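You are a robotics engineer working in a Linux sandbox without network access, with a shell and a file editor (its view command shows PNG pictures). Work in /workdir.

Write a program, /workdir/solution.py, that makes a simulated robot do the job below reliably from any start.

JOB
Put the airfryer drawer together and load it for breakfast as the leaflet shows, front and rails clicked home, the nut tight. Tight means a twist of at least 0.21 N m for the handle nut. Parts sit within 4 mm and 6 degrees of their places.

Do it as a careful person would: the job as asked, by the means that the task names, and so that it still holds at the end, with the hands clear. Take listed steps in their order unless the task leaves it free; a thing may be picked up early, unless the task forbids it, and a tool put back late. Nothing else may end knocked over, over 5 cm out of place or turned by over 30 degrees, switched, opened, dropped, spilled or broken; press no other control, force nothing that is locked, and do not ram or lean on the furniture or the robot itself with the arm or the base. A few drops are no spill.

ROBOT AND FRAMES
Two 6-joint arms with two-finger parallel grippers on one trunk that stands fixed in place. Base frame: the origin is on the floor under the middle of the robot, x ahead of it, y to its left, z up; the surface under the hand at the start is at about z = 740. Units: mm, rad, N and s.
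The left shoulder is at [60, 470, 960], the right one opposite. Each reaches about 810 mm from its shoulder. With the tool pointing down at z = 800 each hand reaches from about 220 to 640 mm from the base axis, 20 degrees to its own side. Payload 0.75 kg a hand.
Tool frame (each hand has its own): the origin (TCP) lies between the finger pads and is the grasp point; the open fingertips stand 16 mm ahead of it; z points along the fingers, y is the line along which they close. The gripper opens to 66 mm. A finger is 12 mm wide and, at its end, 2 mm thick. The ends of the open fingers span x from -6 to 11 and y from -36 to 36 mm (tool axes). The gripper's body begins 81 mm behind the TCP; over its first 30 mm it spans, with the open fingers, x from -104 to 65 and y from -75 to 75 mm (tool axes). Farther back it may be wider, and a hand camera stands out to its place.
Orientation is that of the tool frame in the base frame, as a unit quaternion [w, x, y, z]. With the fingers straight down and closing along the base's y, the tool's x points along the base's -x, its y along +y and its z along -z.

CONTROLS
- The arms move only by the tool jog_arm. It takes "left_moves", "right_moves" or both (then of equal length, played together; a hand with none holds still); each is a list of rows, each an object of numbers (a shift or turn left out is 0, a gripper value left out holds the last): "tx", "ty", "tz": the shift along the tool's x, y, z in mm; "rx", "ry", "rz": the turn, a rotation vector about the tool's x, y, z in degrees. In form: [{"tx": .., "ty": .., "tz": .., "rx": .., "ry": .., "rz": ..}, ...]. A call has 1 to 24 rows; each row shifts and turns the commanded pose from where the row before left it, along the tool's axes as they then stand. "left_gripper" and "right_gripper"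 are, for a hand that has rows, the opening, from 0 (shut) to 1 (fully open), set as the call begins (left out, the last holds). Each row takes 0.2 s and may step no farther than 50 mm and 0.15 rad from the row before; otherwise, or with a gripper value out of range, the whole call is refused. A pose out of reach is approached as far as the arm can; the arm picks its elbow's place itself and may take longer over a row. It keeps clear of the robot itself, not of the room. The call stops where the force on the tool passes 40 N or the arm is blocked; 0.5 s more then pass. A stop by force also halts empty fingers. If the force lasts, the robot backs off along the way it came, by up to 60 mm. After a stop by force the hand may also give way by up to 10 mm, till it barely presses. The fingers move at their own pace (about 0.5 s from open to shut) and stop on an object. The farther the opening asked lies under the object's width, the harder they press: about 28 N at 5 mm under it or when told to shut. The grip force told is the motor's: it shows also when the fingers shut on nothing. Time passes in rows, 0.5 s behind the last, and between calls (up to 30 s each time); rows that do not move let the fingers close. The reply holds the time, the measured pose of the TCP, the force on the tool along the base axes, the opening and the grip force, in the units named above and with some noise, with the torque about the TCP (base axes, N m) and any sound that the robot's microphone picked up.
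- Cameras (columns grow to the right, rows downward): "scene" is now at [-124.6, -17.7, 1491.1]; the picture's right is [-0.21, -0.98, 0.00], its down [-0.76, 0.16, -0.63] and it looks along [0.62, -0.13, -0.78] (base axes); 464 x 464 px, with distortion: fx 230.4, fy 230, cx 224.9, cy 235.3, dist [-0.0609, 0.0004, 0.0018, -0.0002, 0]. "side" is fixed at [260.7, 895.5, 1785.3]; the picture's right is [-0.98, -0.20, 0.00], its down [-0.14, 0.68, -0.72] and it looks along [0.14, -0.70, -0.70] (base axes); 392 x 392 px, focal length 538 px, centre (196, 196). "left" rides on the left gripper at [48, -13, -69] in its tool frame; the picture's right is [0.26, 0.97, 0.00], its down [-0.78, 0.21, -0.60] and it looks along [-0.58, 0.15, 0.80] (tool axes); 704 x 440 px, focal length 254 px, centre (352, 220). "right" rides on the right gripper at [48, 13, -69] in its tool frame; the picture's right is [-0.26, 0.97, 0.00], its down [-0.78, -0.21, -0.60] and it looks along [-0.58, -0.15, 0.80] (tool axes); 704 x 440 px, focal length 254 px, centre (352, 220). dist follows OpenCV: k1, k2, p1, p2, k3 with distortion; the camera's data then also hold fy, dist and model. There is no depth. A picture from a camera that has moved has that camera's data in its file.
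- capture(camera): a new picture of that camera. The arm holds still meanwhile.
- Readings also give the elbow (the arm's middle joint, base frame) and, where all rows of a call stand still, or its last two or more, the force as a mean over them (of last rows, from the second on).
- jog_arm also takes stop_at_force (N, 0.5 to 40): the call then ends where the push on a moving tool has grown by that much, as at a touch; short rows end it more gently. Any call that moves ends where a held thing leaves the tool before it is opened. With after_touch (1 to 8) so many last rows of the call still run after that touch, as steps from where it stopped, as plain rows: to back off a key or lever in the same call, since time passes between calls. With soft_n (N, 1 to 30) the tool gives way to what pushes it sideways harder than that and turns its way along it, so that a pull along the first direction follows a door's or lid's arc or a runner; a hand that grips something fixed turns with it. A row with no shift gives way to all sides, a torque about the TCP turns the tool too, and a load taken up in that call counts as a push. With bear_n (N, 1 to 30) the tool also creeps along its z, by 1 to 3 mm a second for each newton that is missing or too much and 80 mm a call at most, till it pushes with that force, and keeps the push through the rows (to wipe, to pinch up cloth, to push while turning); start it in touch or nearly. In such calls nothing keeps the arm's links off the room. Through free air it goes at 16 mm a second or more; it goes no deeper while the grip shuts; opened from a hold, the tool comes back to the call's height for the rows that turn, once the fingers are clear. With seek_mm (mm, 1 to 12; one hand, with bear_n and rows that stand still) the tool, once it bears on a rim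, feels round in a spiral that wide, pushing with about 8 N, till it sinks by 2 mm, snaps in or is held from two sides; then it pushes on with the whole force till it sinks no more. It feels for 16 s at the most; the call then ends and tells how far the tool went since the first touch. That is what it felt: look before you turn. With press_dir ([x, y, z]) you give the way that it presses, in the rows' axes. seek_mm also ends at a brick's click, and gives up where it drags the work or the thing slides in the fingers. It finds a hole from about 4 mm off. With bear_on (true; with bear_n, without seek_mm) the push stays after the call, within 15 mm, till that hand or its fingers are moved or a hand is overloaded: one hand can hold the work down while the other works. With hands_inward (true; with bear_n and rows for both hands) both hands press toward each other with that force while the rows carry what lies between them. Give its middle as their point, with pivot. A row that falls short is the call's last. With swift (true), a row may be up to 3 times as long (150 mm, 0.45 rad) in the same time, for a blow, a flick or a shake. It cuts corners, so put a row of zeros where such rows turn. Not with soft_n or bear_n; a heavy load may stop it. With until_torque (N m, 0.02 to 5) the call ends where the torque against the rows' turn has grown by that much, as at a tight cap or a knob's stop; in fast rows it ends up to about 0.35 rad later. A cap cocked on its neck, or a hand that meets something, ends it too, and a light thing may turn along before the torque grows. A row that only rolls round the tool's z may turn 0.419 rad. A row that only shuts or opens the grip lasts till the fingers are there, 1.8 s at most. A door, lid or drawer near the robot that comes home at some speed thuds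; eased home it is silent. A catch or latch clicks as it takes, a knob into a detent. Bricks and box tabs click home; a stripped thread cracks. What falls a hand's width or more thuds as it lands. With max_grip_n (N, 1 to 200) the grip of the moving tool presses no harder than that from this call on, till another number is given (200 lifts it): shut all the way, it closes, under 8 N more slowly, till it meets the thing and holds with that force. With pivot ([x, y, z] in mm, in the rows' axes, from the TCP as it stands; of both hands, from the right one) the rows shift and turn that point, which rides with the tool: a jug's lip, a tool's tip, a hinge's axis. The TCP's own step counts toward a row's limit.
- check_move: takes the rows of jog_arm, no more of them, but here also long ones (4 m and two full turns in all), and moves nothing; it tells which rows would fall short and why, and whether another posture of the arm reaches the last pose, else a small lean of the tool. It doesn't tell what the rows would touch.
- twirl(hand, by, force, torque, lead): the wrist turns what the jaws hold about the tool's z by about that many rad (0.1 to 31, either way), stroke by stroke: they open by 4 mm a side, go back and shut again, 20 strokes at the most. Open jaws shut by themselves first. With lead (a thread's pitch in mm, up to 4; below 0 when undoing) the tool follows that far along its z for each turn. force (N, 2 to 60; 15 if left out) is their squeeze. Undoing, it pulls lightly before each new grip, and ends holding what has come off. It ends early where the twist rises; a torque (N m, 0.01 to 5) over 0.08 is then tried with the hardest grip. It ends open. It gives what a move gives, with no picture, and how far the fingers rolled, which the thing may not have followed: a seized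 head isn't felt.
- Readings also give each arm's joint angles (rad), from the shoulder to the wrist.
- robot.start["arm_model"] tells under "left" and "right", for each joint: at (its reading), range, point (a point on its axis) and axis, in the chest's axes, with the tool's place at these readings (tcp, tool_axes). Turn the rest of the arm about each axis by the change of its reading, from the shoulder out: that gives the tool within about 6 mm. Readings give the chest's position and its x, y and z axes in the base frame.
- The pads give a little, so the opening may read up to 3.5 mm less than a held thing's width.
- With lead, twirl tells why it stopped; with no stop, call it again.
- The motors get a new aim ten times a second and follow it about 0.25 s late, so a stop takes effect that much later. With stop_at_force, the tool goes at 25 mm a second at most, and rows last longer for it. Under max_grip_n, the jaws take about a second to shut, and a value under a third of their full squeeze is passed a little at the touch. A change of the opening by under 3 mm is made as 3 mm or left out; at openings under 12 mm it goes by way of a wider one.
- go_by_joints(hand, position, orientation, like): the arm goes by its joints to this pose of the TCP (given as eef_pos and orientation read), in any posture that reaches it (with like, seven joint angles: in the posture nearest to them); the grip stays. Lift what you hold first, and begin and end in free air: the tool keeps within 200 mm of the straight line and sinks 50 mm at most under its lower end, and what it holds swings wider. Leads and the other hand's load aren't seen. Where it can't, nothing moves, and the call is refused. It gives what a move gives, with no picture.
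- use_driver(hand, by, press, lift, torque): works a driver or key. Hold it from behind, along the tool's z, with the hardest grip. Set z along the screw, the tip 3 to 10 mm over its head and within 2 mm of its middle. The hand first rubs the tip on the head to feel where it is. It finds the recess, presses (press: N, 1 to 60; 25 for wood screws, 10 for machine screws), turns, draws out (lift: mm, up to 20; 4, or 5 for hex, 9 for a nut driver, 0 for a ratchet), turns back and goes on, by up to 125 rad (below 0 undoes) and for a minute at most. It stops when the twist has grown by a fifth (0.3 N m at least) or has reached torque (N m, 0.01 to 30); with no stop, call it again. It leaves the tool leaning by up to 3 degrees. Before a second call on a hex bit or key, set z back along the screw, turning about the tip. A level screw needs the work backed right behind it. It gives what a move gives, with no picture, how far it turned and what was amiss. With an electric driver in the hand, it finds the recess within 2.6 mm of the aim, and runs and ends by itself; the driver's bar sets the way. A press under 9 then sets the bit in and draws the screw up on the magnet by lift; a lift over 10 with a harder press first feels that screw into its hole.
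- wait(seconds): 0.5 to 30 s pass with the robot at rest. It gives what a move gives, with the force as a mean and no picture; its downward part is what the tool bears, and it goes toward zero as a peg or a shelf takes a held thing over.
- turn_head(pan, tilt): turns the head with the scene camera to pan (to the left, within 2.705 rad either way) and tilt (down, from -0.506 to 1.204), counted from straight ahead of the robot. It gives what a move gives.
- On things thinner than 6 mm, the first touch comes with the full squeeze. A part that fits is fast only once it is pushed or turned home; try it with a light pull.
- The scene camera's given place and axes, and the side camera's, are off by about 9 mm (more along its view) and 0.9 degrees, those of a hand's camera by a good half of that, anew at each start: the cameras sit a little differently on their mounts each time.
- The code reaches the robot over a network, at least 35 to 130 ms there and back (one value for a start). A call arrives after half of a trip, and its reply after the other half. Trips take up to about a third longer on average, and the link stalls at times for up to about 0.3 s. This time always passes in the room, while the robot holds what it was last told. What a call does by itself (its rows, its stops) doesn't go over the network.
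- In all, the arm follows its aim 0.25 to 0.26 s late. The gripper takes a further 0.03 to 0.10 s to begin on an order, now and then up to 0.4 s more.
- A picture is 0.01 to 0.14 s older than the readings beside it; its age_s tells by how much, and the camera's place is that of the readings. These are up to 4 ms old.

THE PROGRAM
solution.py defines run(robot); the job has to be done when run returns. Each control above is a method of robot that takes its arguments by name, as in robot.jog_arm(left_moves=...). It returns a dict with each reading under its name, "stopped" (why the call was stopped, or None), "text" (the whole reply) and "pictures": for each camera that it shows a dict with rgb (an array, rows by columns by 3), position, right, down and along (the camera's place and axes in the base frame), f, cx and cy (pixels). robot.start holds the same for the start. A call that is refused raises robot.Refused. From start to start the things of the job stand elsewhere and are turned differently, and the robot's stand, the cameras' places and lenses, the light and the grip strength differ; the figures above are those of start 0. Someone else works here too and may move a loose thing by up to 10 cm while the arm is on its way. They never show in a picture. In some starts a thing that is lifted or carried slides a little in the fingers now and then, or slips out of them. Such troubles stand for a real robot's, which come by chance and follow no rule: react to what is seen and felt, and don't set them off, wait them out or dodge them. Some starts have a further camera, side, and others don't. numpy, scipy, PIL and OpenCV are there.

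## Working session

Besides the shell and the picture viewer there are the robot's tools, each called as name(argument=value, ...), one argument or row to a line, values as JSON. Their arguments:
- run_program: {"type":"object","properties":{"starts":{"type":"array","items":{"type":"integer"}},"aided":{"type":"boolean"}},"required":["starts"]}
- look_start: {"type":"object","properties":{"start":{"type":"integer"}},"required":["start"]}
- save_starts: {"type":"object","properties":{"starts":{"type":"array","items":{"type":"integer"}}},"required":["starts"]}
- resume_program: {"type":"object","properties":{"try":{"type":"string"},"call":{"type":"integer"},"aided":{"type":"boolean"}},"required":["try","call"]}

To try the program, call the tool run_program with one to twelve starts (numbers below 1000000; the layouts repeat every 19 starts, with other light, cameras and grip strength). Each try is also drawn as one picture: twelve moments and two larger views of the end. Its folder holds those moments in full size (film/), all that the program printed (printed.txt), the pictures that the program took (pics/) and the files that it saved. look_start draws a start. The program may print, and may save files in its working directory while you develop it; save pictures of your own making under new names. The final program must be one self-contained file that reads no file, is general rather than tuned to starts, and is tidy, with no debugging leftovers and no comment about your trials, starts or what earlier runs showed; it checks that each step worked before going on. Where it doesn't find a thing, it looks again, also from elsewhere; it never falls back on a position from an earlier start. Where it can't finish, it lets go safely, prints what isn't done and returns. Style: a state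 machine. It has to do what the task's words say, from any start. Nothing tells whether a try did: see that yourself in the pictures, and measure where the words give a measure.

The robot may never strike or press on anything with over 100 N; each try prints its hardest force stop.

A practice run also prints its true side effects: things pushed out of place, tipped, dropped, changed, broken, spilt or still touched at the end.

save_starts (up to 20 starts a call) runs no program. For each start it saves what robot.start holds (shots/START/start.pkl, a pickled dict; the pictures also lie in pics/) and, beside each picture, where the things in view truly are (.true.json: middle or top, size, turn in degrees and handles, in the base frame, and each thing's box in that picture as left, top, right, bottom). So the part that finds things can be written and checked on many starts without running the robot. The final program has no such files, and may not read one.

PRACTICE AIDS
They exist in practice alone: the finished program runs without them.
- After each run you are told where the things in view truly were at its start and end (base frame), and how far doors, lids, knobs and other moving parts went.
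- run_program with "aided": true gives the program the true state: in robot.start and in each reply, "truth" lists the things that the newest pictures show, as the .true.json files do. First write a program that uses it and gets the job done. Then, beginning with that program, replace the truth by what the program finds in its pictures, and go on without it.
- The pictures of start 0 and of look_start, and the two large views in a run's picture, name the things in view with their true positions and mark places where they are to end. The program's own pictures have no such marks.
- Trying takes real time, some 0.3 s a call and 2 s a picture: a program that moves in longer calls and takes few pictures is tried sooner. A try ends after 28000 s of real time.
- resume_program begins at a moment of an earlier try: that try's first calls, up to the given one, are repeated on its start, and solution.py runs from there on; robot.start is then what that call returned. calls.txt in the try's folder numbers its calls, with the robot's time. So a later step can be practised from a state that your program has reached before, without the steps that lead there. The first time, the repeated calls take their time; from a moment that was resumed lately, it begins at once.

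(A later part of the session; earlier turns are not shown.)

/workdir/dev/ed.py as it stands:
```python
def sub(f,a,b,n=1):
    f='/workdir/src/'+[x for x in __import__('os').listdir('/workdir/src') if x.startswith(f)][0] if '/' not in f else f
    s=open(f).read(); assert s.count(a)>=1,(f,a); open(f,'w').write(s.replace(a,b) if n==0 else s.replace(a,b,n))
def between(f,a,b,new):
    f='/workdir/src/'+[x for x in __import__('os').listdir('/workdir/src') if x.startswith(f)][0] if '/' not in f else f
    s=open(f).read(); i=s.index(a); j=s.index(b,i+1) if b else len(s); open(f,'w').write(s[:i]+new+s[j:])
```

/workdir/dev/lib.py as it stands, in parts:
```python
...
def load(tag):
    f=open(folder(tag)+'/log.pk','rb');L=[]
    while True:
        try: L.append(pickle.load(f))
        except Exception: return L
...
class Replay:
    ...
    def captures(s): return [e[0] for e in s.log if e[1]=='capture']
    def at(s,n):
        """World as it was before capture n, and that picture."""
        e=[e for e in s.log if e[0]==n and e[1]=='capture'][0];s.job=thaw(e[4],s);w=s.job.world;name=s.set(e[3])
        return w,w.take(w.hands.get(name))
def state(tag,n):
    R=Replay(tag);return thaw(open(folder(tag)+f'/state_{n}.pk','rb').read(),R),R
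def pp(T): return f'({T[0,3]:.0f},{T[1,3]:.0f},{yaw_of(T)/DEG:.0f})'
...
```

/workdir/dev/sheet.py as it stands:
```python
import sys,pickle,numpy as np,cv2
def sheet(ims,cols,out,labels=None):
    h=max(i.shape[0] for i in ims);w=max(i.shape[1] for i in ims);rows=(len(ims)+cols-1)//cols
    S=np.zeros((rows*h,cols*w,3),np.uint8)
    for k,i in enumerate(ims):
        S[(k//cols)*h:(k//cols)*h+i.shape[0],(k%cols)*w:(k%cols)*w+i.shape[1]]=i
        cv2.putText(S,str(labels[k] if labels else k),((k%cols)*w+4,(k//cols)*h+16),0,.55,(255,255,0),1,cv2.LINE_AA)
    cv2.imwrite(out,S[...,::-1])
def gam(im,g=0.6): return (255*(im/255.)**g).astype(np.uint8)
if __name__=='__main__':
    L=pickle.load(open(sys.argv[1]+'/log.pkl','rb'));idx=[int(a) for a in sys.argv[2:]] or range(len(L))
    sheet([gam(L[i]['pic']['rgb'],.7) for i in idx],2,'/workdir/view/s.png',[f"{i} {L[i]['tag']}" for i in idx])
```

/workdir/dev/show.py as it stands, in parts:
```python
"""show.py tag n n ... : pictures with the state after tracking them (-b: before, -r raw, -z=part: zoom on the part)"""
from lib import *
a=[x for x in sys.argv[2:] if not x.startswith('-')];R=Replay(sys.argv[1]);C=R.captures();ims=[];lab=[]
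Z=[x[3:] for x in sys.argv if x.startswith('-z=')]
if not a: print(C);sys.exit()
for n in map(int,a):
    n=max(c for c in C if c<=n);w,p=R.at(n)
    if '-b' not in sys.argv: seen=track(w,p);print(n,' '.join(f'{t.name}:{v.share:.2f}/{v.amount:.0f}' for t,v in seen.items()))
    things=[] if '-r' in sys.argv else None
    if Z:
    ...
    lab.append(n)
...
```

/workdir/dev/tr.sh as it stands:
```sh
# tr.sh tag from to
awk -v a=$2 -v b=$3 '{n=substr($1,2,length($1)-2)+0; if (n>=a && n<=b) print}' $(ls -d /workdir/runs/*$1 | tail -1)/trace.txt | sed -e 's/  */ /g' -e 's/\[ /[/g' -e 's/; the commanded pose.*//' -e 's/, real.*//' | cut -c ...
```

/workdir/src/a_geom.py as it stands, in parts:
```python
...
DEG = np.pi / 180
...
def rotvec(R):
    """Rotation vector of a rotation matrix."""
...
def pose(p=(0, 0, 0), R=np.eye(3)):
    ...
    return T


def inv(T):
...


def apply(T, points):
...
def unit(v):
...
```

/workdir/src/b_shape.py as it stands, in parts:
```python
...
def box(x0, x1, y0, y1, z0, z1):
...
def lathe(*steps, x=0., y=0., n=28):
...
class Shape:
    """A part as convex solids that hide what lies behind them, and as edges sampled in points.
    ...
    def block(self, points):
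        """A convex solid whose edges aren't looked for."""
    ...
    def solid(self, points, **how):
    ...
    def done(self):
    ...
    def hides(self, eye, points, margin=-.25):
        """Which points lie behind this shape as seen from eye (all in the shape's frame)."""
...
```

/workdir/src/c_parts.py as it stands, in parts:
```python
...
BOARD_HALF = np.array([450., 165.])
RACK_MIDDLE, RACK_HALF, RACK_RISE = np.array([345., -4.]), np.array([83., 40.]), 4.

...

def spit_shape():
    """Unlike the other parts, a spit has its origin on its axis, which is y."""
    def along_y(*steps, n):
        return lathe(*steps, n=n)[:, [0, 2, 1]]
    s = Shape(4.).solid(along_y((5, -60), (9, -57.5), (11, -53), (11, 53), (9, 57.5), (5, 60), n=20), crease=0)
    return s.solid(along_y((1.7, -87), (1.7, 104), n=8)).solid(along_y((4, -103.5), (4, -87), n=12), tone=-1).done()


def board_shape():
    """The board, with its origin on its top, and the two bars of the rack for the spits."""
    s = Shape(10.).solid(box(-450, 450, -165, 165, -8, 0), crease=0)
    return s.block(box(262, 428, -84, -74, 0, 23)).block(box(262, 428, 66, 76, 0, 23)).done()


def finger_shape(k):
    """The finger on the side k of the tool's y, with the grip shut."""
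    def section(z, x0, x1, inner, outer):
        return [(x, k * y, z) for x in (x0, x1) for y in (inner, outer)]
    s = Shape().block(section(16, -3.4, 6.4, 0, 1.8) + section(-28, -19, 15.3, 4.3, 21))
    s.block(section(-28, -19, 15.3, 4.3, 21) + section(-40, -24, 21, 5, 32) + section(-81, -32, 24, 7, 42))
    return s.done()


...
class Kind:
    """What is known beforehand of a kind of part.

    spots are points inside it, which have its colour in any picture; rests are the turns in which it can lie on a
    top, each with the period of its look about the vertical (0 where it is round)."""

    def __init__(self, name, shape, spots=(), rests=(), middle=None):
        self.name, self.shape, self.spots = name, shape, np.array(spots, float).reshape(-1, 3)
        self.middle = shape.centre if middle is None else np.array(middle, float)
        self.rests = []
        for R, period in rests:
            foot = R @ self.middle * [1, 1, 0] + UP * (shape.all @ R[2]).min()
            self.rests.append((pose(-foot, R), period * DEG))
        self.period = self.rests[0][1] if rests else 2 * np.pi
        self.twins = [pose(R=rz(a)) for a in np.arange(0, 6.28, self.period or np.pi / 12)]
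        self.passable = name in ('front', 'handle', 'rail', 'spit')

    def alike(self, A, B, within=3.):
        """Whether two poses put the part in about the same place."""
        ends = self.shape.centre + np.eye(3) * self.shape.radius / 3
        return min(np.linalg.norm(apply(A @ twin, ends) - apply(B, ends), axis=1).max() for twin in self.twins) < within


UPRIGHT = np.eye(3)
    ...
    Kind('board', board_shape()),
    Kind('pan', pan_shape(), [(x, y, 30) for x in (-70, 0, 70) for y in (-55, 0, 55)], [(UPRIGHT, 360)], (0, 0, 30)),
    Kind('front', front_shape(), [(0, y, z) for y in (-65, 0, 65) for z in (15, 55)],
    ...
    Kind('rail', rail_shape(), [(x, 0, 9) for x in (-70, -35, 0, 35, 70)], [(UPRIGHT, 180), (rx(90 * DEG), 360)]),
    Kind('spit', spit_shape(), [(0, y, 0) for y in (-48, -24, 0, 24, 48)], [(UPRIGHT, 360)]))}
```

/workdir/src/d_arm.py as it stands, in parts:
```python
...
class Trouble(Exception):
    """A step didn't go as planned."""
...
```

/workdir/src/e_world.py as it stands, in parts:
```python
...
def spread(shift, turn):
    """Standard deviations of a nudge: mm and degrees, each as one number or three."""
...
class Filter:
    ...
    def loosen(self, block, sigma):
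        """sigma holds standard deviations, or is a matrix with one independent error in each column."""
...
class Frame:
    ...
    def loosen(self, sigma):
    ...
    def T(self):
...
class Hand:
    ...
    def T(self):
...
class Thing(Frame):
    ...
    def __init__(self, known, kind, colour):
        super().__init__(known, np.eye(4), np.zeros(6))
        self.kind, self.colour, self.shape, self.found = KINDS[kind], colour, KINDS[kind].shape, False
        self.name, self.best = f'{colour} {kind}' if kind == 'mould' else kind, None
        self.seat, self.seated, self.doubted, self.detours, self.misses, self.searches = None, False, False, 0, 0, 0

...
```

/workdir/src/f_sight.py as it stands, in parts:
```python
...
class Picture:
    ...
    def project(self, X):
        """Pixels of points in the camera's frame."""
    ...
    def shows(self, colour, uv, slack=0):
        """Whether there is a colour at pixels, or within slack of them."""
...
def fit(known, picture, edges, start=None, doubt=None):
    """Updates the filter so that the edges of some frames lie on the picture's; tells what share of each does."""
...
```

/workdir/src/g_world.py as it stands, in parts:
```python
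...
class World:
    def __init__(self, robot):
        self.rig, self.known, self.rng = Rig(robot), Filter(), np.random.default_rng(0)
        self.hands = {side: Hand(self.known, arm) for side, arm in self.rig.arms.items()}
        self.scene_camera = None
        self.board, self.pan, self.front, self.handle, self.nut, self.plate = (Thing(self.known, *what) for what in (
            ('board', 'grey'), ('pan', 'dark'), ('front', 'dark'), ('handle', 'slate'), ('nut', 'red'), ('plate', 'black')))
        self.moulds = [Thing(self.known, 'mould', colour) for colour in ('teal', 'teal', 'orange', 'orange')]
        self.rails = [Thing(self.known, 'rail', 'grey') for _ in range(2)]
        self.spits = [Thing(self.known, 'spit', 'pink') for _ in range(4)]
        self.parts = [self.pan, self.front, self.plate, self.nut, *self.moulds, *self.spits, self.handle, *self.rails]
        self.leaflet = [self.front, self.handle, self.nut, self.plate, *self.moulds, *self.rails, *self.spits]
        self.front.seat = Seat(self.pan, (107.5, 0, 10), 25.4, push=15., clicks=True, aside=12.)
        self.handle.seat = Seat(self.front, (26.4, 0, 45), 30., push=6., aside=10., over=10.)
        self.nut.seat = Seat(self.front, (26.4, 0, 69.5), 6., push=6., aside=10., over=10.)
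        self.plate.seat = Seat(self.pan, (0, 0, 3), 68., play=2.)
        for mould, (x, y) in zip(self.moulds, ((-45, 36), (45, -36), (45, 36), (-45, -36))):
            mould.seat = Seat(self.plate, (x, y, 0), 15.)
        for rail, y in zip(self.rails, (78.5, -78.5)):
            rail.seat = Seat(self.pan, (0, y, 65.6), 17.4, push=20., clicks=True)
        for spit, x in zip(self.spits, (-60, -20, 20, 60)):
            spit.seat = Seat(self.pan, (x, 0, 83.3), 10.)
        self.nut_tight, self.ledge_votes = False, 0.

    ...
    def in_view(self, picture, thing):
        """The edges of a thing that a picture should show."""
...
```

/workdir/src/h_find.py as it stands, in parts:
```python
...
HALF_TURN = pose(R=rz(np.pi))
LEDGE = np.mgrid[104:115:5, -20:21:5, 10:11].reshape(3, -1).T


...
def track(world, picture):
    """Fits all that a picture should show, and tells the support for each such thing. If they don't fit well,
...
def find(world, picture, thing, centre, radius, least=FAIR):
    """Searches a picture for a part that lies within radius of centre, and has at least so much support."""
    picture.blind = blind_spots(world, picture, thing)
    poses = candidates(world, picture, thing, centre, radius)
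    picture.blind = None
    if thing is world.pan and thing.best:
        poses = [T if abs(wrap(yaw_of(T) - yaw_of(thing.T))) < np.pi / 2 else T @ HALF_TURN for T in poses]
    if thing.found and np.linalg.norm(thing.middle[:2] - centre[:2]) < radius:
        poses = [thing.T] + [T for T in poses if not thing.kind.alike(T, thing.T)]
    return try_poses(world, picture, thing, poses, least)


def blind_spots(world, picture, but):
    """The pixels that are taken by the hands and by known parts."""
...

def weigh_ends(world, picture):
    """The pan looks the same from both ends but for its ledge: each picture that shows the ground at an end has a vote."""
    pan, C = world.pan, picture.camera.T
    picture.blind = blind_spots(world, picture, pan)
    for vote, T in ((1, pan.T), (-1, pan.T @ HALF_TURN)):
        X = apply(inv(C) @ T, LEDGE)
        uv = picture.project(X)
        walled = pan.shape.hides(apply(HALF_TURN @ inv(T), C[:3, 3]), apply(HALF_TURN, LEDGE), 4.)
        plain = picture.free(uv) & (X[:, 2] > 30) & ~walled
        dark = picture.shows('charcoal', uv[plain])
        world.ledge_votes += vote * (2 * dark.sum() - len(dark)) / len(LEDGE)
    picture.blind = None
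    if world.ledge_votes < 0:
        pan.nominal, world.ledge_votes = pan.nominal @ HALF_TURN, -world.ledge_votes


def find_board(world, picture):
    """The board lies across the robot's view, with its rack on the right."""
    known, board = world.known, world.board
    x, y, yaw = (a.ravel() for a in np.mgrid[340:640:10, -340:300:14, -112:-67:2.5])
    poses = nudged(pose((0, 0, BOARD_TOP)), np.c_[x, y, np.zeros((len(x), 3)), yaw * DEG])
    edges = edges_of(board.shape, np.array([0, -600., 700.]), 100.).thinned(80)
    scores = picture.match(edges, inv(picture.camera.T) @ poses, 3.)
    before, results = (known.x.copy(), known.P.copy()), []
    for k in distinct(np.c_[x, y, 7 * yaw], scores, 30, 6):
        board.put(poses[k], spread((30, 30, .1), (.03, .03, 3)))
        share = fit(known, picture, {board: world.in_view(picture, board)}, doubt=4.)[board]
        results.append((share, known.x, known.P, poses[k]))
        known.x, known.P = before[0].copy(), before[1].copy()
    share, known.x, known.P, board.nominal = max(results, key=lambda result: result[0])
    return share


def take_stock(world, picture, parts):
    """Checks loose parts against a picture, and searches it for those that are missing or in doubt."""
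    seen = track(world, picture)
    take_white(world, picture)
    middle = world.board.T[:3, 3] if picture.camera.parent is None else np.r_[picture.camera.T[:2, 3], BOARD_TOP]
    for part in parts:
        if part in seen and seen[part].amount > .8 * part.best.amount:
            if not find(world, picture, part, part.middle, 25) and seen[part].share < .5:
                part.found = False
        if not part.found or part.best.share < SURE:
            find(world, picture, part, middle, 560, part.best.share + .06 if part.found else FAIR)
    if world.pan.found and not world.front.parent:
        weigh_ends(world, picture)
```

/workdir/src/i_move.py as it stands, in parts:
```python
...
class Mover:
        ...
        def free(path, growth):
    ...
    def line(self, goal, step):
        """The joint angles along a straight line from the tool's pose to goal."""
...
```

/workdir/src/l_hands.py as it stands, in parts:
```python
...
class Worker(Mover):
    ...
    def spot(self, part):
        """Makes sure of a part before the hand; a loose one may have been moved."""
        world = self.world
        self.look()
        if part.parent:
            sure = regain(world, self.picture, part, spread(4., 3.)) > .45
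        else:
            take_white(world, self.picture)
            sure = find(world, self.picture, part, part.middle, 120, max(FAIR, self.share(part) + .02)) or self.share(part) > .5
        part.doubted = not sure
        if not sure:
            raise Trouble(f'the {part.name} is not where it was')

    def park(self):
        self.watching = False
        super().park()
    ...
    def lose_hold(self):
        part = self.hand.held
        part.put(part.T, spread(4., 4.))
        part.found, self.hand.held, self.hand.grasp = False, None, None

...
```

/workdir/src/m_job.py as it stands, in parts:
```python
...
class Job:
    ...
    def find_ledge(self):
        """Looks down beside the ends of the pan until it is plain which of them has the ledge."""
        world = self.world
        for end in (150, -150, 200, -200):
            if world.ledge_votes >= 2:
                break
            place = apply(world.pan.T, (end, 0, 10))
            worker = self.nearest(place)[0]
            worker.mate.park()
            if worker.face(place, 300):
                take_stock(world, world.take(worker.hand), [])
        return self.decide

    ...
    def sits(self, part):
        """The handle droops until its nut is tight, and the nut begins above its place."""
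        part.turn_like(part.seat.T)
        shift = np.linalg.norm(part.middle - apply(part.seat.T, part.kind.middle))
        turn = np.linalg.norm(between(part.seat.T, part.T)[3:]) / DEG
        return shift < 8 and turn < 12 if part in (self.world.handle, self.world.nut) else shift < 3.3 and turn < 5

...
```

```bash
cd /workdir && sh dev/tr.sh 027_start0 777 830 200; cd dev; cat > tmp.py <<'E'
from lib import *
for n in (779,785,788,801):
    job,R=state('027_start0',n);w=job.world
    print(n,[pp(s.T)+f'{s.T[2,3]:.0f}/{s.best.share:.2f}' for s in w.spits])
E
python3 tmp.py; python3 show.py 027_start0 785 788 791 947
```

```text
[777] == check (1394 s
[778] look r board:0.86/34 pan:0.72/44 front:0.80/29 plate:0.78/63 mould:0.58/27 rail:0.73/61 rail:0.78/69 
[779] look l board:0.86/56 plate:0.84/80 mould:0.70/34 mould:0.74/32 mould:0.73/29 rail:0.81/65 rail:0.80/131 
[779] sits rail [-0.1 -0.5 -0.1] rot[-0.1 0. 0.1]
[779] == fetch spit cost 0.5 right tilt 10 at [0. 0. 0.5] final (1394 s
[785] look r board:0.54/29 spit:0.74/62 spit:0.77/54 spit:0.80/39 spit:0.74/42 
[785] == fetch spit cost 0.6 right tilt -10 at [0. 0. 0.5] final (1407 s
[788] look r board:0.71/29 spit:0.73/48 spit:0.78/50 spit:0.80/38 spit:0.73/43 
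[788] == fetch spit cost 0.5 right tilt 10 at [0. 0. 0.5] final (1411 s
[791] look r board:0.71/29 spit:0.79/55 spit:0.78/56 spit:0.81/37 spit:0.69/42 
[793] look r spit:0.80/65 spit:0.71/52 spit:0.77/42 spit:0.77/35 
[799] closed 21.3 [-0.5 -0. 1. ] rot[-0. 0. 0.]
[801] look r spit:0.81/63 spit:0.76/46 spit:0.80/40 spit:0.76/38 grip [-1.8 0.3 0.5] rot[-0.2 1.6 0.1] w21.3
[801] == fit_in spit (1429 s
[804] look r pan:0.79/29 plate:0.81/79 mould:0.72/40 spit:0.82/64 rail:0.72/29 seat [-6.9 2.6 32.2] rot[-0.1 -1.7 -0.4] grip [-2.6 0.1 0.8] rot[-0.6 1.8 0.1] w21.7
[804] vagueness 4.72
[807] look l pan:0.70/39 front:0.82/29 plate:0.80/33 spit:0.80/31 rail:0.83/35 rail:0.80/71 seat [-7.2 2.3 32.9] rot[-0.2 -2.2 -0.4]
[808] look r pan:0.75/29 plate:0.81/79 mould:0.72/40 spit:0.83/64 rail:0.72/30 seat [-7.1 2.6 32.8] rot[-0.3 -2.5 -0.4] grip [-2.4 -0. 0.9] rot[-1.4 1.6 -0.1] w21.7
[812] look l pan:0.75/39 front:0.83/30 plate:0.80/33 spit:0.80/30 rail:0.82/27 rail:0.81/69 seat [0.4 -0.1 16.2] rot[-0.2 0. 0.4]
[813] look r plate:0.81/84 mould:0.69/45 spit:0.81/64 rail:0.76/29 seat [0.6 -0.4 15.8] rot[0.6 -0.4 0.6] grip [-3.4 -0.1 1. ] rot[-2. 2.4 -0.1] w21.7
[817] look l pan:0.75/39 front:0.83/29 plate:0.80/33 spit:0.81/30 rail:0.80/27 rail:0.81/68 seat [0.2 0.5 14. ] rot[-0.8 -0.2 -0.1]
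[818] look r plate:0.81/83 mould:0.69/45 spit:0.82/64 rail:0.80/33 seat [0.2 0.5 14.4] rot[-1.1 -0.5 -0.1] grip [-3.1 -0.3 1.5] rot[-2.5 1.5 -0.4] w21.7
[820] look l pan:0.76/39 front:0.83/30 plate:0.81/33 spit:0.81/30 rail:0.81/26 rail:0.81/67 seat [-0.7 0. 14.7] rot[-0.1 -0.1 -0. ]
[821] look r plate:0.81/86 mould:0.68/46 spit:0.84/64 rail:0.77/31 seat [-0.5 0.2 15.1] rot[-0.4 -0.7 -0.1] grip [-3.2 -0.5 1.9] rot[-3.3 1.1 -0.7] w21.7
[823] look r plate:0.81/88 mould:0.69/48 mould:0.50/30 spit:0.82/63 rail:0.80/45 seat [-0.6 0.4 1.2] rot[-0.1 -0.5 0. ] grip [-3.1 -0.4 1.9] rot[-3.5 1. -1. ] w21.7
[825] == check (1466 s
[826] look l pan:0.76/39 front:0.82/30 plate:0.82/32 spit:0.79/38 rail:0.82/53 rail:0.81/70 
[827] look r board:0.86/27 pan:0.85/35 plate:0.82/95 mould:0.50/26 mould:0.70/39 mould:0.56/26 spit:0.81/66 rail:0.80/69 
[827] sits spit [-0.5 0.3 1.2] rot[0.2 -0.9 0.1]
[827] == fetch spit cost 0.2 right tilt 0 at [0. 0. 0.5] final (1466 s
779 ['(454,-401,-89)763/0.77', '(455,-441,-89)763/0.77', '(455,-481,-89)763/0.78', '(456,-521,-89)763/0.79']
785 ['(445,-401,91)763/0.77', '(455,-441,-89)763/0.77', '(455,-481,-89)763/0.78', '(456,-521,-89)763/0.79']
788 ['(446,-401,-89)763/0.81', '(455,-441,-89)763/0.77', '(455,-481,-89)763/0.78', '(456,-521,-89)763/0.79']
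801 ['(445,-402,-88)792/0.81', '(455,-441,-89)763/0.77', '(456,-481,-89)763/0.78', '(456,-521,-89)763/0.79']
785 board:0.54/29 spit:0.74/62 spit:0.77/54 spit:0.80/39 spit:0.74/42
788 board:0.71/29 spit:0.73/48 spit:0.78/50 spit:0.80/38 spit:0.73/43
791 board:0.71/29 spit:0.79/55 spit:0.78/56 spit:0.81/37 spit:0.69/42
947 board:0.85/57 pan:0.84/33 front:0.81/33 plate:0.81/28 teal mould:0.63/10 teal mould:0.55/10 orange mould:0.61/10 orange mould:0.70/10 spit:0.74/37 spit:0.77/55 spit:0.79/58 spit:0.78/57 rail:0.77/84 rail:0.83/74
```

View /workdir/view/s.png

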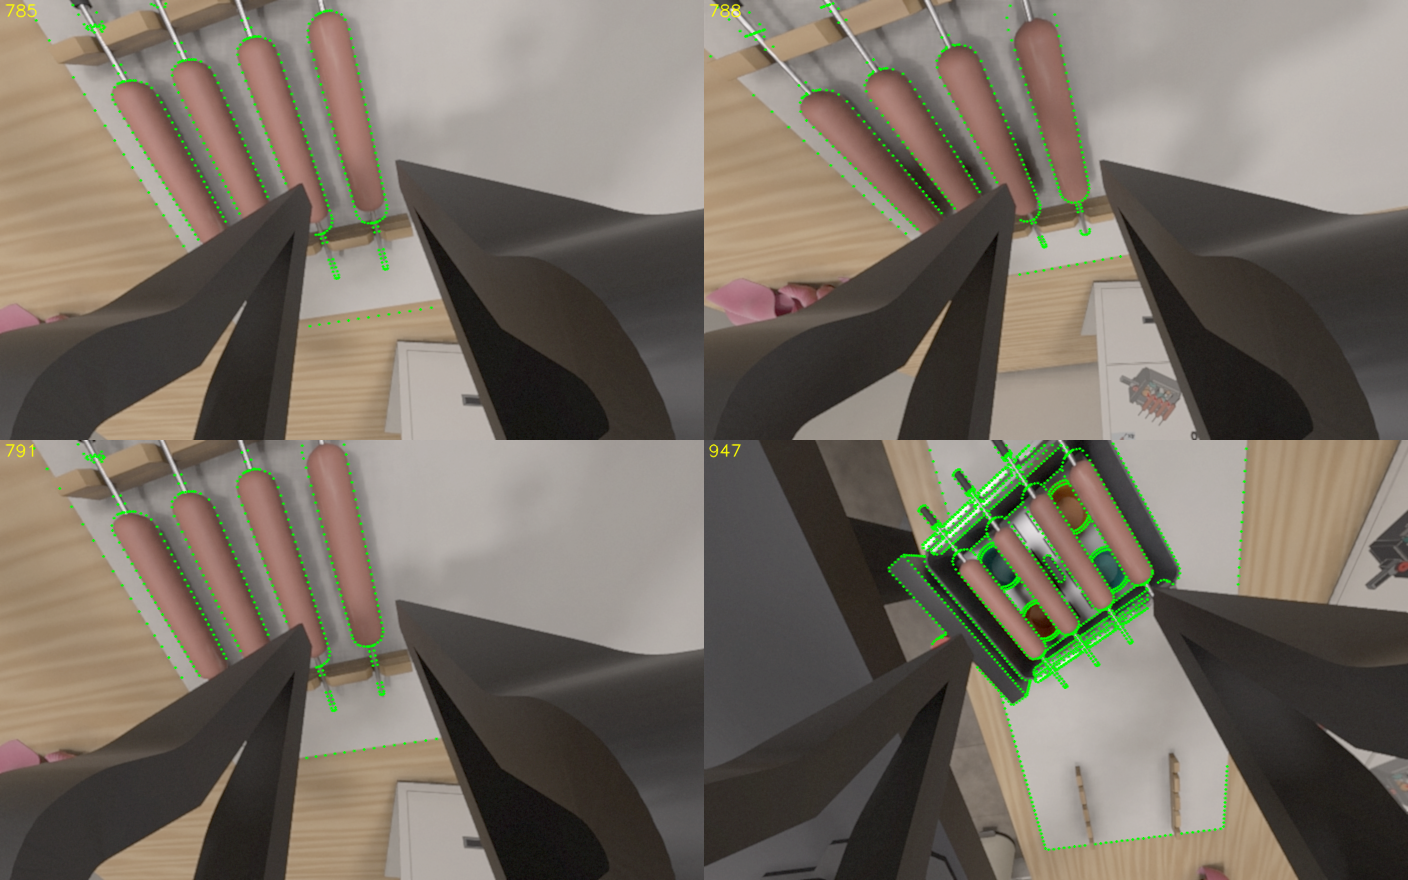

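```bash
cd /workdir/dev; python3 - <<'E'
import json
for t in json.load(open('../shots/0/pics/000_scene.true.json'))['things']:
    if 'spit' in t['name']: print(t);break
E
cat > tmp.py <<'E'
from lib import *
R=Replay('027_start0');ims=[]
for n,k in ((947,1),(947,2),(942,3),(941,3),(900,2),(826,0),(827,0),(791,3)):
    n=max(c for c in R.captures() if c<=n)
    w,p=R.at(n);track(w,p);t=w.spits[k]
    a,b=np.meshgrid(np.arange(-125*5,125*5)/5.,np.arange(-16*5,16*5)/5.)
    T=t.T;eye=p.camera.T[:3,3];side=unit(np.cross(T[:3,1],eye-T[:3,3]))
    P=T[:3,3]+a[...,None]*T[:3,1]+b[...,None]*side
    uv=p.project(apply(inv(p.camera.T),P)).astype('f')
    im=gam(cv2.remap(p.rgb,uv[...,0],uv[...,1],cv2.INTER_CUBIC),.7)
    for y in range(-120,121,10): cv2.line(im,(625+5*y,150),(625+5*y,160 if y%50 else 135),(255,255,0),1)
    print(n,np.round(apply(inv(T),eye)));ims.append(im)
cv2.imwrite('../view/s.png',np.vstack(ims)[...,::-1])
E
python3 tmp.py
```

```text
{'name': 'sausage spit', 'centre': [436.0, -404.0, 763.0], 'size': [22.0, 208.0, 22.0], 'yaw': -90.0, 'tilt': 11, 'foot_top_z': [750.0, 776.0], 'box': [276, 209, 296, 246]}
947 [ 21.   3. 245.]
947 [-23.   3. 246.]
942 [-19. -40. 129.]
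941 [-216. -122.  208.]
900 [-202. -123.  202.]
826 [ -78. -203.  197.]
827 [ -2. -11. 131.]
791 [-132.  -22.  166.]
```

View /workdir/view/s.png

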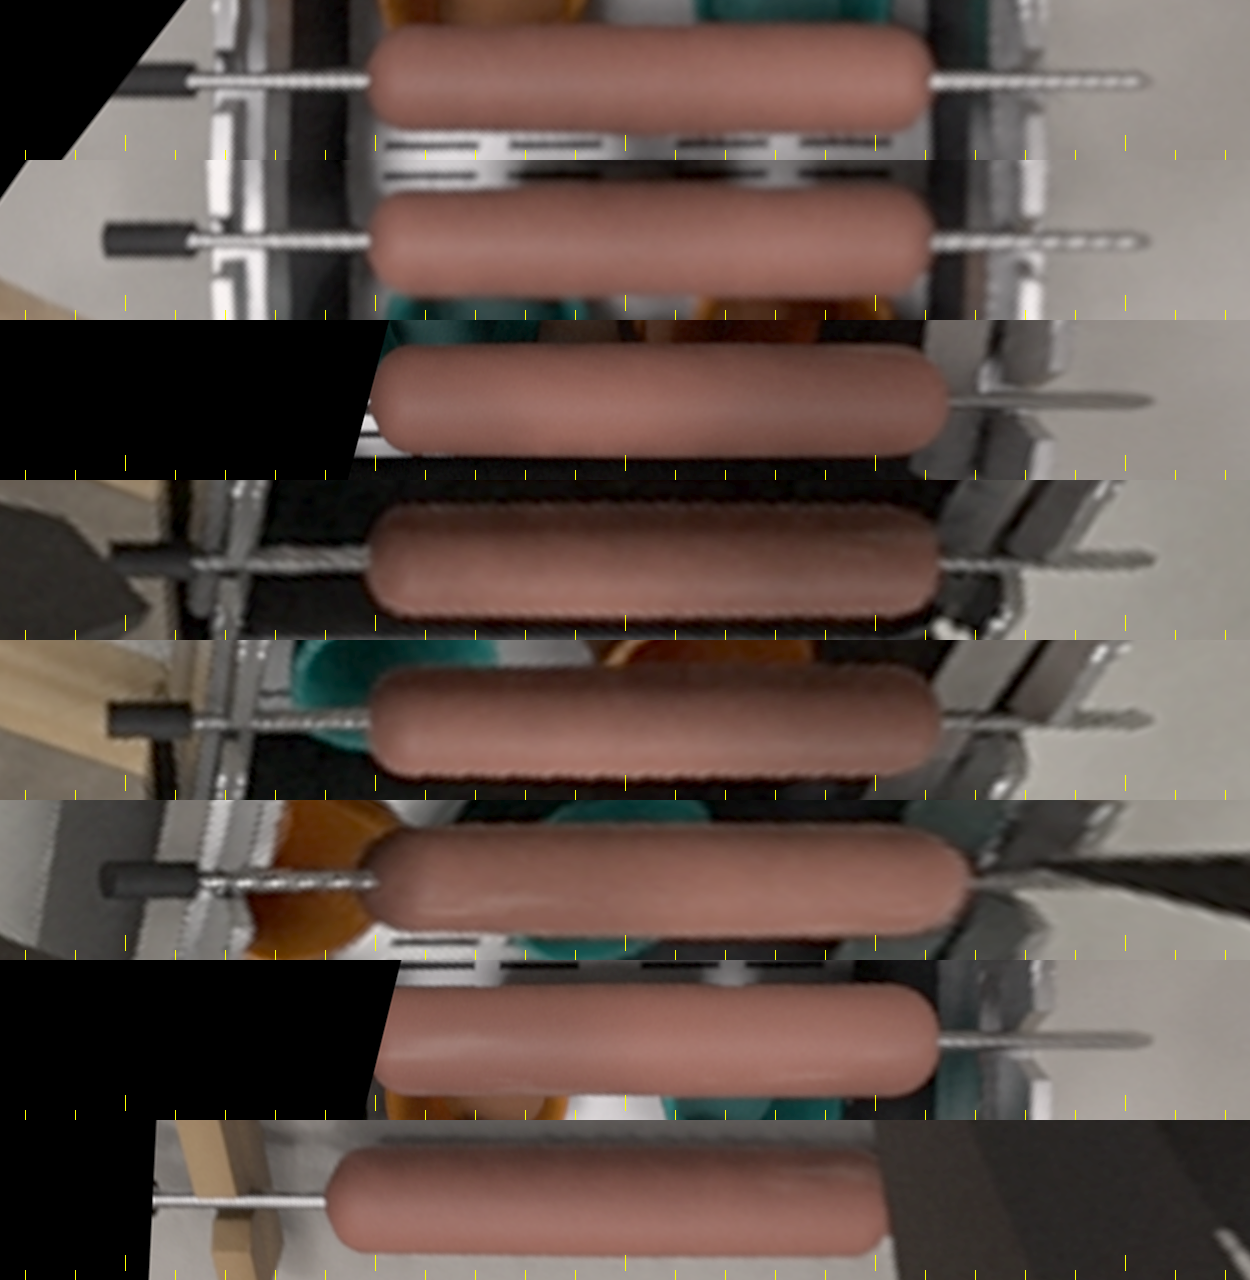

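```bash
cd /workdir; ls runs/003_start0/pics runs/004_start0/pics | tr '\n' ' '; cat > dev/tmp.py <<'E'
import cv2,glob,numpy as np
from sheet import *
fs=sorted(glob.glob('../runs/003_start0/pics/0*right.png'))[1:]+sorted(glob.glob('../runs/004_start0/pics/0*right.png'))[1:]
ims=[cv2.resize(gam(cv2.imread(f)[...,::-1],.75),None,fx=.45,fy=.45,interpolation=cv2.INTER_AREA) for f in fs[:16]]
sheet(ims,4,'../view/s.png',[f[8:11]+f[-14:-10] for f in fs[:16]])
E
cd dev; python3 tmp.py
```

```text
runs/003_start0/pics: 000_left.json 000_left.png 000_right.json 000_right.png 000_scene.json 000_scene.png 000_side.json 000_side.png 004_right.json 004_right.png 008_right.json 008_right.png 011_right.json 011_right.png 015_right.json 015_right.png 018_right.json 018_right.png  runs/004_start0/pics: 000_left.json 000_left.png 000_right.json 000_right.png 000_scene.json 000_scene.png 000_side.json 000_side.png 005_right.json 005_right.png 008_right.json 008_right.png 012_right.json 012_right.png 015_right.json 015_right.png 019_right.json 019_right.png 022_right.json 022_right.png 026_right.json 026_right.png 029_right.json 029_right.png 033_right.json 033_right.png 036_right.json 036_right.png 
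```

View /workdir/view/s.png

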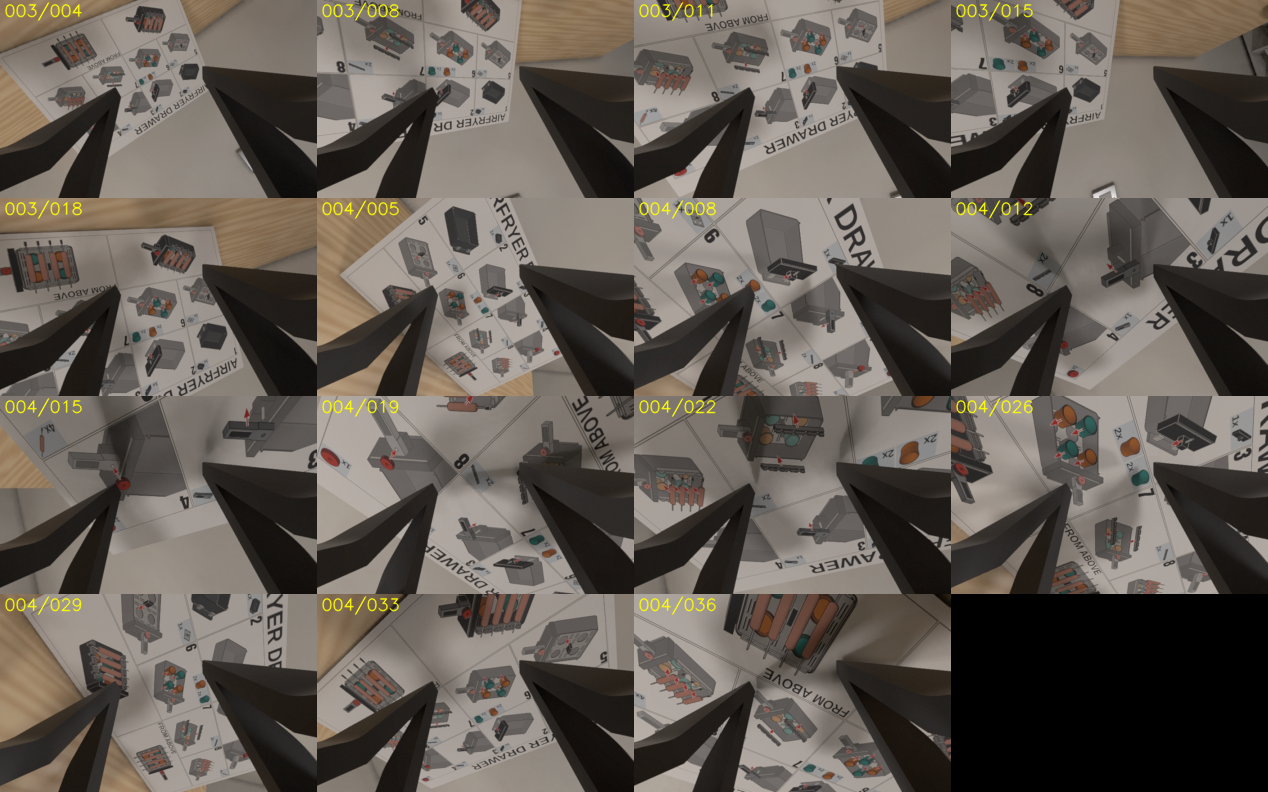

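```bash
cd /workdir/dev; cat > tmp.py <<'E'
import cv2,json,numpy as np
from sheet import *
D=np.pi/180;ims=[]
for f,px in (('003_start0/pics/018_right',(105,150)),('004_start0/pics/036_right',(380,40)),('004_start0/pics/033_right',(120,205))):
    p=json.load(open(f'../runs/{f}.json'));im=cv2.imread(f'../runs/{f}.png')[...,::-1]
    c=np.array([807,-234,873.]);u=np.array([np.cos(-105*D),np.sin(-105*D),0]);back=np.array([-u[1],u[0],0])
    t=33*D;v=back*np.sin(t)+np.array([0,0,np.cos(t)])
    Rc=np.c_[p['right'],p['down'],p['along']];n=np.cross(u,v);pos=np.array(p['position'])
    ray=Rc@[(px[0]-352)/254.5,(px[1]-220)/254.5,1];ctr=pos+ray*((c-pos)@n)/(ray@n)
    a,b=np.meshgrid(np.arange(-330,330)/6.,np.arange(-330,330)/6.)
    P=ctr+a[...,None]*u-b[...,None]*v;X=(P-pos)@Rc
    ims.append(gam(cv2.remap(np.ascontiguousarray(im),(X[...,0]/X[...,2]*254.5+352).astype('f'),(X[...,1]/X[...,2]*254.5+220).astype('f'),cv2.INTER_CUBIC),.7))
sheet(ims[:2],2,'../view/s.png')
E
python3 tmp.py
```

```text
(no output)
```

View /workdir/view/s.png

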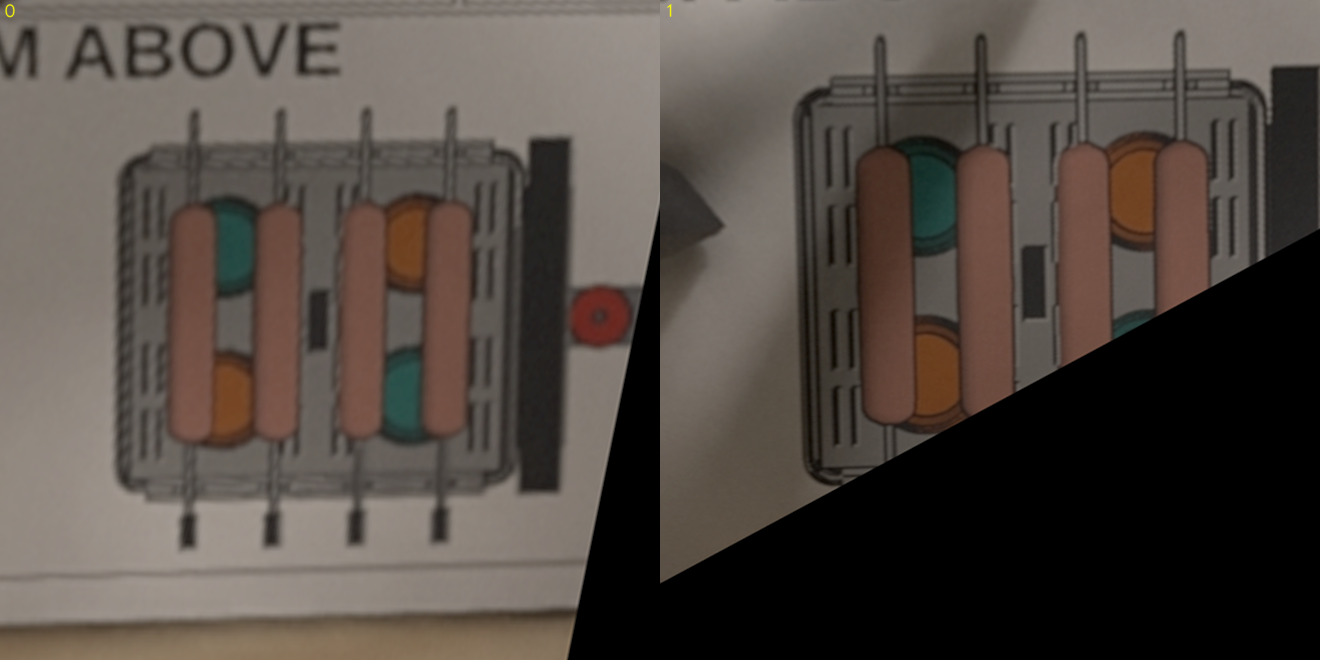

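```bash
cd /workdir/dev; export OMP_NUM_THREADS=1 OPENBLAS_NUM_THREADS=1; cat > tmp.py <<'E'
from lib import *
from scipy.optimize import minimize
def mk(p):
    L,a,b,r,k0,k1,kr,tip=p
    def along_y(*steps, n): return lathe(*steps, n=n)[:, [0, 2, 1]]
    s = Shape(4.).solid(along_y(*[(rr,k*y) for k in (1,-1) for rr,y in ((4,L),(8.5,L-a),(r,L-b))], n=20), crease=0)
    return s.solid(along_y((1.5, k1), (1.5, tip), n=8)).solid(along_y((kr, k0), (kr, k1), n=12), tone=-1).done()
data=[];R=Replay('027_start0')
for n,ks in ((947,(0,1,2,3)),(942,(3,)),(941,(2,3)),(900,(2,)),(826,(0,)),(827,(0,)),(868,(1,))):
    n=max(c for c in R.captures() if c<=n);w,p=R.at(n);track(w,p)
    for k in ks:
        m=w.spits[k];m.nominal=m.nominal@pose((0,5,0));data.append((w,p,m,w.known.x.copy(),w.known.P.copy()))
def score(par,show=False):
    s=mk(par);out=[];ims=[]
    for w,p,m,x,P in data:
        w.known.x,w.known.P=x.copy(),P.copy();m.shape=s;m.loosen(spread((1,2,.5),.5))
        out.append(fit(w.known,p,{m:w.in_view(p,m)},doubt=1.5)[m])
    if show: print(np.round(out,2))
    return -np.mean(out)
p0=np.array([55.5,3,9,11,-109,-91.5,3.3,99.5]);print(score(p0,True))
r=minimize(score,p0,method='Nelder-Mead',options=dict(maxfev=200,initial_simplex=np.vstack([p0,p0+np.eye(8)*.6])));print(r.x,r.fun);score(r.x,True)
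w,p=R.at(947);track(w,p);C=inv(p.camera.T)@w.board.T
a,b=np.meshgrid(np.arange(240*3,450*3)/3.,np.arange(-100*3,100*3)/3.);ims=[]
for z in (0,23):
    uv=p.project(apply(C,np.stack([a,-b,a*0+z],-1))).astype('f');im=gam(cv2.remap(p.rgb,uv[...,0],uv[...,1],cv2.INTER_CUBIC),.7)
    for y in (-75,0,75): cv2.line(im,(0,300-3*y),(60,300-3*y),(255,0,0),1)
    ims.append(im)
sheet(ims,2,'../view/s.png')
E
python3 tmp.py
```

```text
[0.82 0.82 0.83 0.83 0.81 0.84 0.84 0.83 0.83 0.8  0.82]
-0.8241037590427513
[  56.28    2.92    7.23   11.12 -108.52  -91.58    3.84   99.56] -0.8368232282580752
[0.82 0.82 0.84 0.83 0.84 0.85 0.85 0.84 0.84 0.83 0.84]
```

View /workdir/view/s.png

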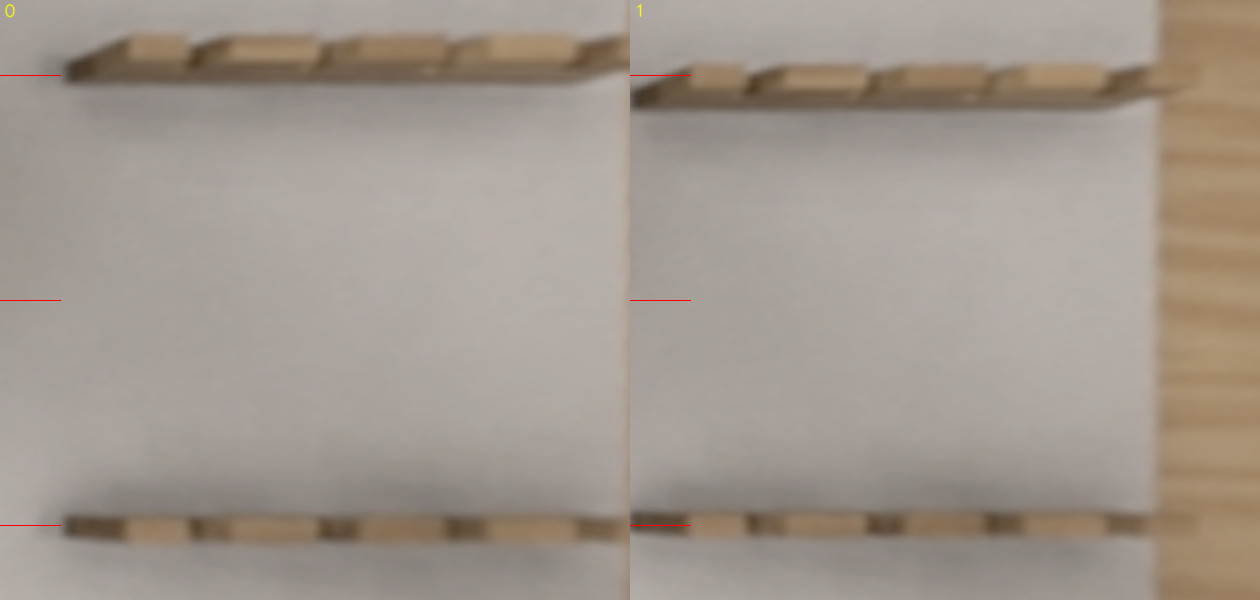

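```bash
cd /workdir/dev; ls ../runs/027_start0 | grep -v state_ | tr '\n' ' '; ls ../runs/027_start0/film | tr '\n' ' '; cat > /tmp/e3.py <<'E'
from ed import *
sub('c_','RACK_MIDDLE, RACK_HALF, RACK_RISE = np.array([345., -4.]), np.array([83., 40.]), 4.','RACK_MIDDLE, RACK_HALF, RACK_RISE = np.array([345., 0.]), np.array([83., 40.]), 4.')
between('c_','def spit_shape','def finger_shape','''def spit_shape():
    """Unlike the other parts, a spit has its origin in the middle of its sausage. Its axis is y."""
    def along_y(*steps, n):
        return lathe(*steps, n=n)[:, [0, 2, 1]]
    s = Shape(4.).solid(along_y(*[(r, k * y) for k in (1, -1) for r, y in ((4, 56.2), (8.5, 53.3), (11.1, 48.5))], n=20), crease=0)
    return s.solid(along_y((1.5, -91.5), (1.5, 99.5), n=8)).solid(along_y((3.7, -108.5), (3.7, -91.5), n=12), tone=-1).done()


def board_shape():
    """The board, with its origin on its top, and the two bars of the rack for the spits."""
    s = Shape(10.).solid(box(-450, 450, -165, 165, -8, 0), crease=0)
    return s.block(box(261, 429, -78.5, -71.5, 0, 23)).block(box(261, 429, 71.5, 78.5, 0, 23)).done()


''')
sub('c_','''    top, each with the period of its look about the vertical (0 where it is round)."""

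    def __init__(self, name, shape, spots=(), rests=(), middle=None):
        self.name, self.shape, self.spots = name, shape, np.array(spots, float).reshape(-1, 3)
''','''    top, each with the period of its look about the vertical (0 where it is round). Some parts look the same from
    both ends but for a dark patch at one of them: badge holds points on that."""

    def __init__(self, name, shape, spots=(), rests=(), middle=None, badge=None):
        self.name, self.shape, self.spots, self.badge = name, shape, np.array(spots, float).reshape(-1, 3), badge
''')
sub('c_','''for y in (-55, 0, 55)], [(UPRIGHT, 360)], (0, 0, 30)),''','''for y in (-55, 0, 55)], [(UPRIGHT, 360)], (0, 0, 30),
         np.mgrid[104:115:5, -20:21:5, 10:11].reshape(3, -1).T),''')
sub('c_','''[(0, y, 0) for y in (-48, -24, 0, 24, 48)], [(UPRIGHT, 360)]))}''','''[(0, y, 0) for y in (-44, -22, 0, 22, 44)], [(UPRIGHT, 360)], (0, 0, 0),
         np.mgrid[0:1, -105:-94:2, 0:1].reshape(3, -1).T))}''')
sub('h_','LEDGE = np.mgrid[104:115:5, -20:21:5, 10:11].reshape(3, -1).T\n','')
between('h_','def weigh_ends','def find_board','''def weigh_ends(world, picture, part):
    """Lets a picture vote on which end of a part has the badge, and turns the part round if the votes are for that."""
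    badge, C = part.kind.badge, picture.camera.T
    if badge is None or not part.found or (part is world.pan and world.front.parent is part):
        return
    picture.blind = blind_spots(world, picture, part)
    for vote, T in ((1, part.T), (-1, part.T @ HALF_TURN)):
        X = apply(inv(C) @ T, badge)
        uv = picture.project(X)
        plain = picture.free(uv) & (X[:, 2] > 30)
        if part is world.pan:
            plain &= ~part.shape.hides(apply(HALF_TURN @ inv(T), C[:3, 3]), apply(HALF_TURN, badge), 4.)
        dark = picture.shows('charcoal' if part is world.pan else 'black', uv[plain], int(part is not world.pan))
        part.votes = min(4., part.votes + vote * (2 * dark.sum() - len(dark)) / len(badge))
    picture.blind = None
    if part.votes < 0:
        part.nominal, part.votes = part.nominal @ HALF_TURN, -part.votes


''')
sub('h_','''    if world.pan.found and not world.front.parent:
        weigh_ends(world, picture)''','''    for part in world.parts if picture.camera.parent else [world.pan]:
        weigh_ends(world, picture, part)''')
sub('h_','if thing is world.pan and thing.best:','if thing.votes:')
sub('e_','self.name, self.best = f\'{colour} {kind}\' if kind == \'mould\' else kind, None','self.name, self.best, self.votes = f\'{colour} {kind}\' if kind == \'mould\' else kind, None, 0.')
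sub('g_','self.nut_tight, self.ledge_votes = False, 0.','self.nut_tight = False')
sub('m_','world.ledge_votes >= 2','world.pan.votes >= 2')
sub('l_','''        part.doubted = not sure
        if not sure:
            raise Trouble(f'the {part.name} is not where it was')
''','''        part.doubted = not sure
        if not sure:
            raise Trouble(f'the {part.name} is not where it was')
        if not part.carried:
            weigh_ends(world, self.picture, part)
''')
sub('l_','part.found, self.hand.held, self.hand.grasp = False, None, None','part.found, part.votes, self.hand.held, self.hand.grasp = False, 0., None, None')
sub('m_','''        turn = np.linalg.norm(between(part.seat.T, part.T)[3:]) / DEG
''','''        turn = np.linalg.norm(rotvec((inv(part.seat.T) @ part.T)[:3, :3]) * [1, part.kind.name != 'spit', 1]) / DEG
''')
E
PYTHONPATH=. python3 /tmp/e3.py; export OMP_NUM_THREADS=1 OPENBLAS_NUM_THREADS=1; cat det1.py
```

```text
calls.txt film film.png log.pk pics printed.txt solution.py trace.txt 00_0s.png 01_69s.png 02_119s.png 03_195s.png 04_274s.png 05_424s.png 06_583s.png 07_844s.png 08_988s.png 09_1223s.png 10_1429s.png 11_1675s.png from lib import *
def judge(w,truth):
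    o=versus(w.board,truth)[0]*[1,1,0];truth=[dict(x,centre=x['centre']+o) for x in truth];errs={t:versus(t,truth) for t in w.parts if t.found};off=np.median([e[0] for e in errs.values()],0);bad=[]
    A=np.array([apply(t.T,t.shape.centre)[:2]-[450,0] for t in errs]);E=np.array([e[0][:2] for e in errs.values()]);ok=np.linalg.norm(E-off[:2],axis=1)<20
    M=np.c_[A,np.ones(len(A))];co=np.linalg.lstsq(M[ok],E[ok],rcond=None)[0]
    for k,(t,(e,x)) in enumerate(errs.items()):
        r=np.r_[E[k]-M[k]@co,e[2]];per=t.kind.rests[0][1]
        dy=wrap(yaw_of(t.T)-x['yaw']*DEG,per)/DEG if per and t.T[2,2]>.5 else 0
        if np.abs(r).max()>3.5 or abs(dy)>4: bad.append(f'{t.name}{np.round(r).astype(int)}y{dy:.0f}({t.best.share:.2f}/{t.best.amount:.0f})')
    return f'off {np.round(off+o).astype(int)} '+' '.join(bad+[t.name+' MISSING' for t in w.parts if not t.found])
if __name__=='__main__':
  V='-v' in sys.argv
  for s in [int(a) for a in sys.argv[1:] if a!='-v']:
    R=Replay(f'start{s}');w=World(R);n=0;truth=truth_of(s);t0=time.time();ims=[];votes=[]
    while (name:=R.until_capture(w)):
        h=w.hands.get(name);pic=w.take(h);t1=time.time()
        if n<4:
            e={h:finger_edges(h.arm.width,h.camera.local[:3,3])}
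            sup=acquire(w,pic,e) if n%2==0 else fit(w.known,pic,e)
        else:
            if n==4: find_board(w,pic)
            take_stock(w,pic,[w.pan,w.front,w.nut]+w.moulds+w.spits if n==4 else w.parts)
            votes.append(f'{w.ledge_votes:.1f}')
            ims.append(overlay(w,pic,.75) if h else overlay(w,pic,1.5,size=(528,330)))
            if V: print(n,name,'%.1fs'%(time.time()-t1),judge(w,truth))
        n+=1
    print(s,'%.0fs'%(time.time()-t0),judge(w,truth),' '.join(votes))
  sheet(ims,3,'/workdir/view/s.png')
```

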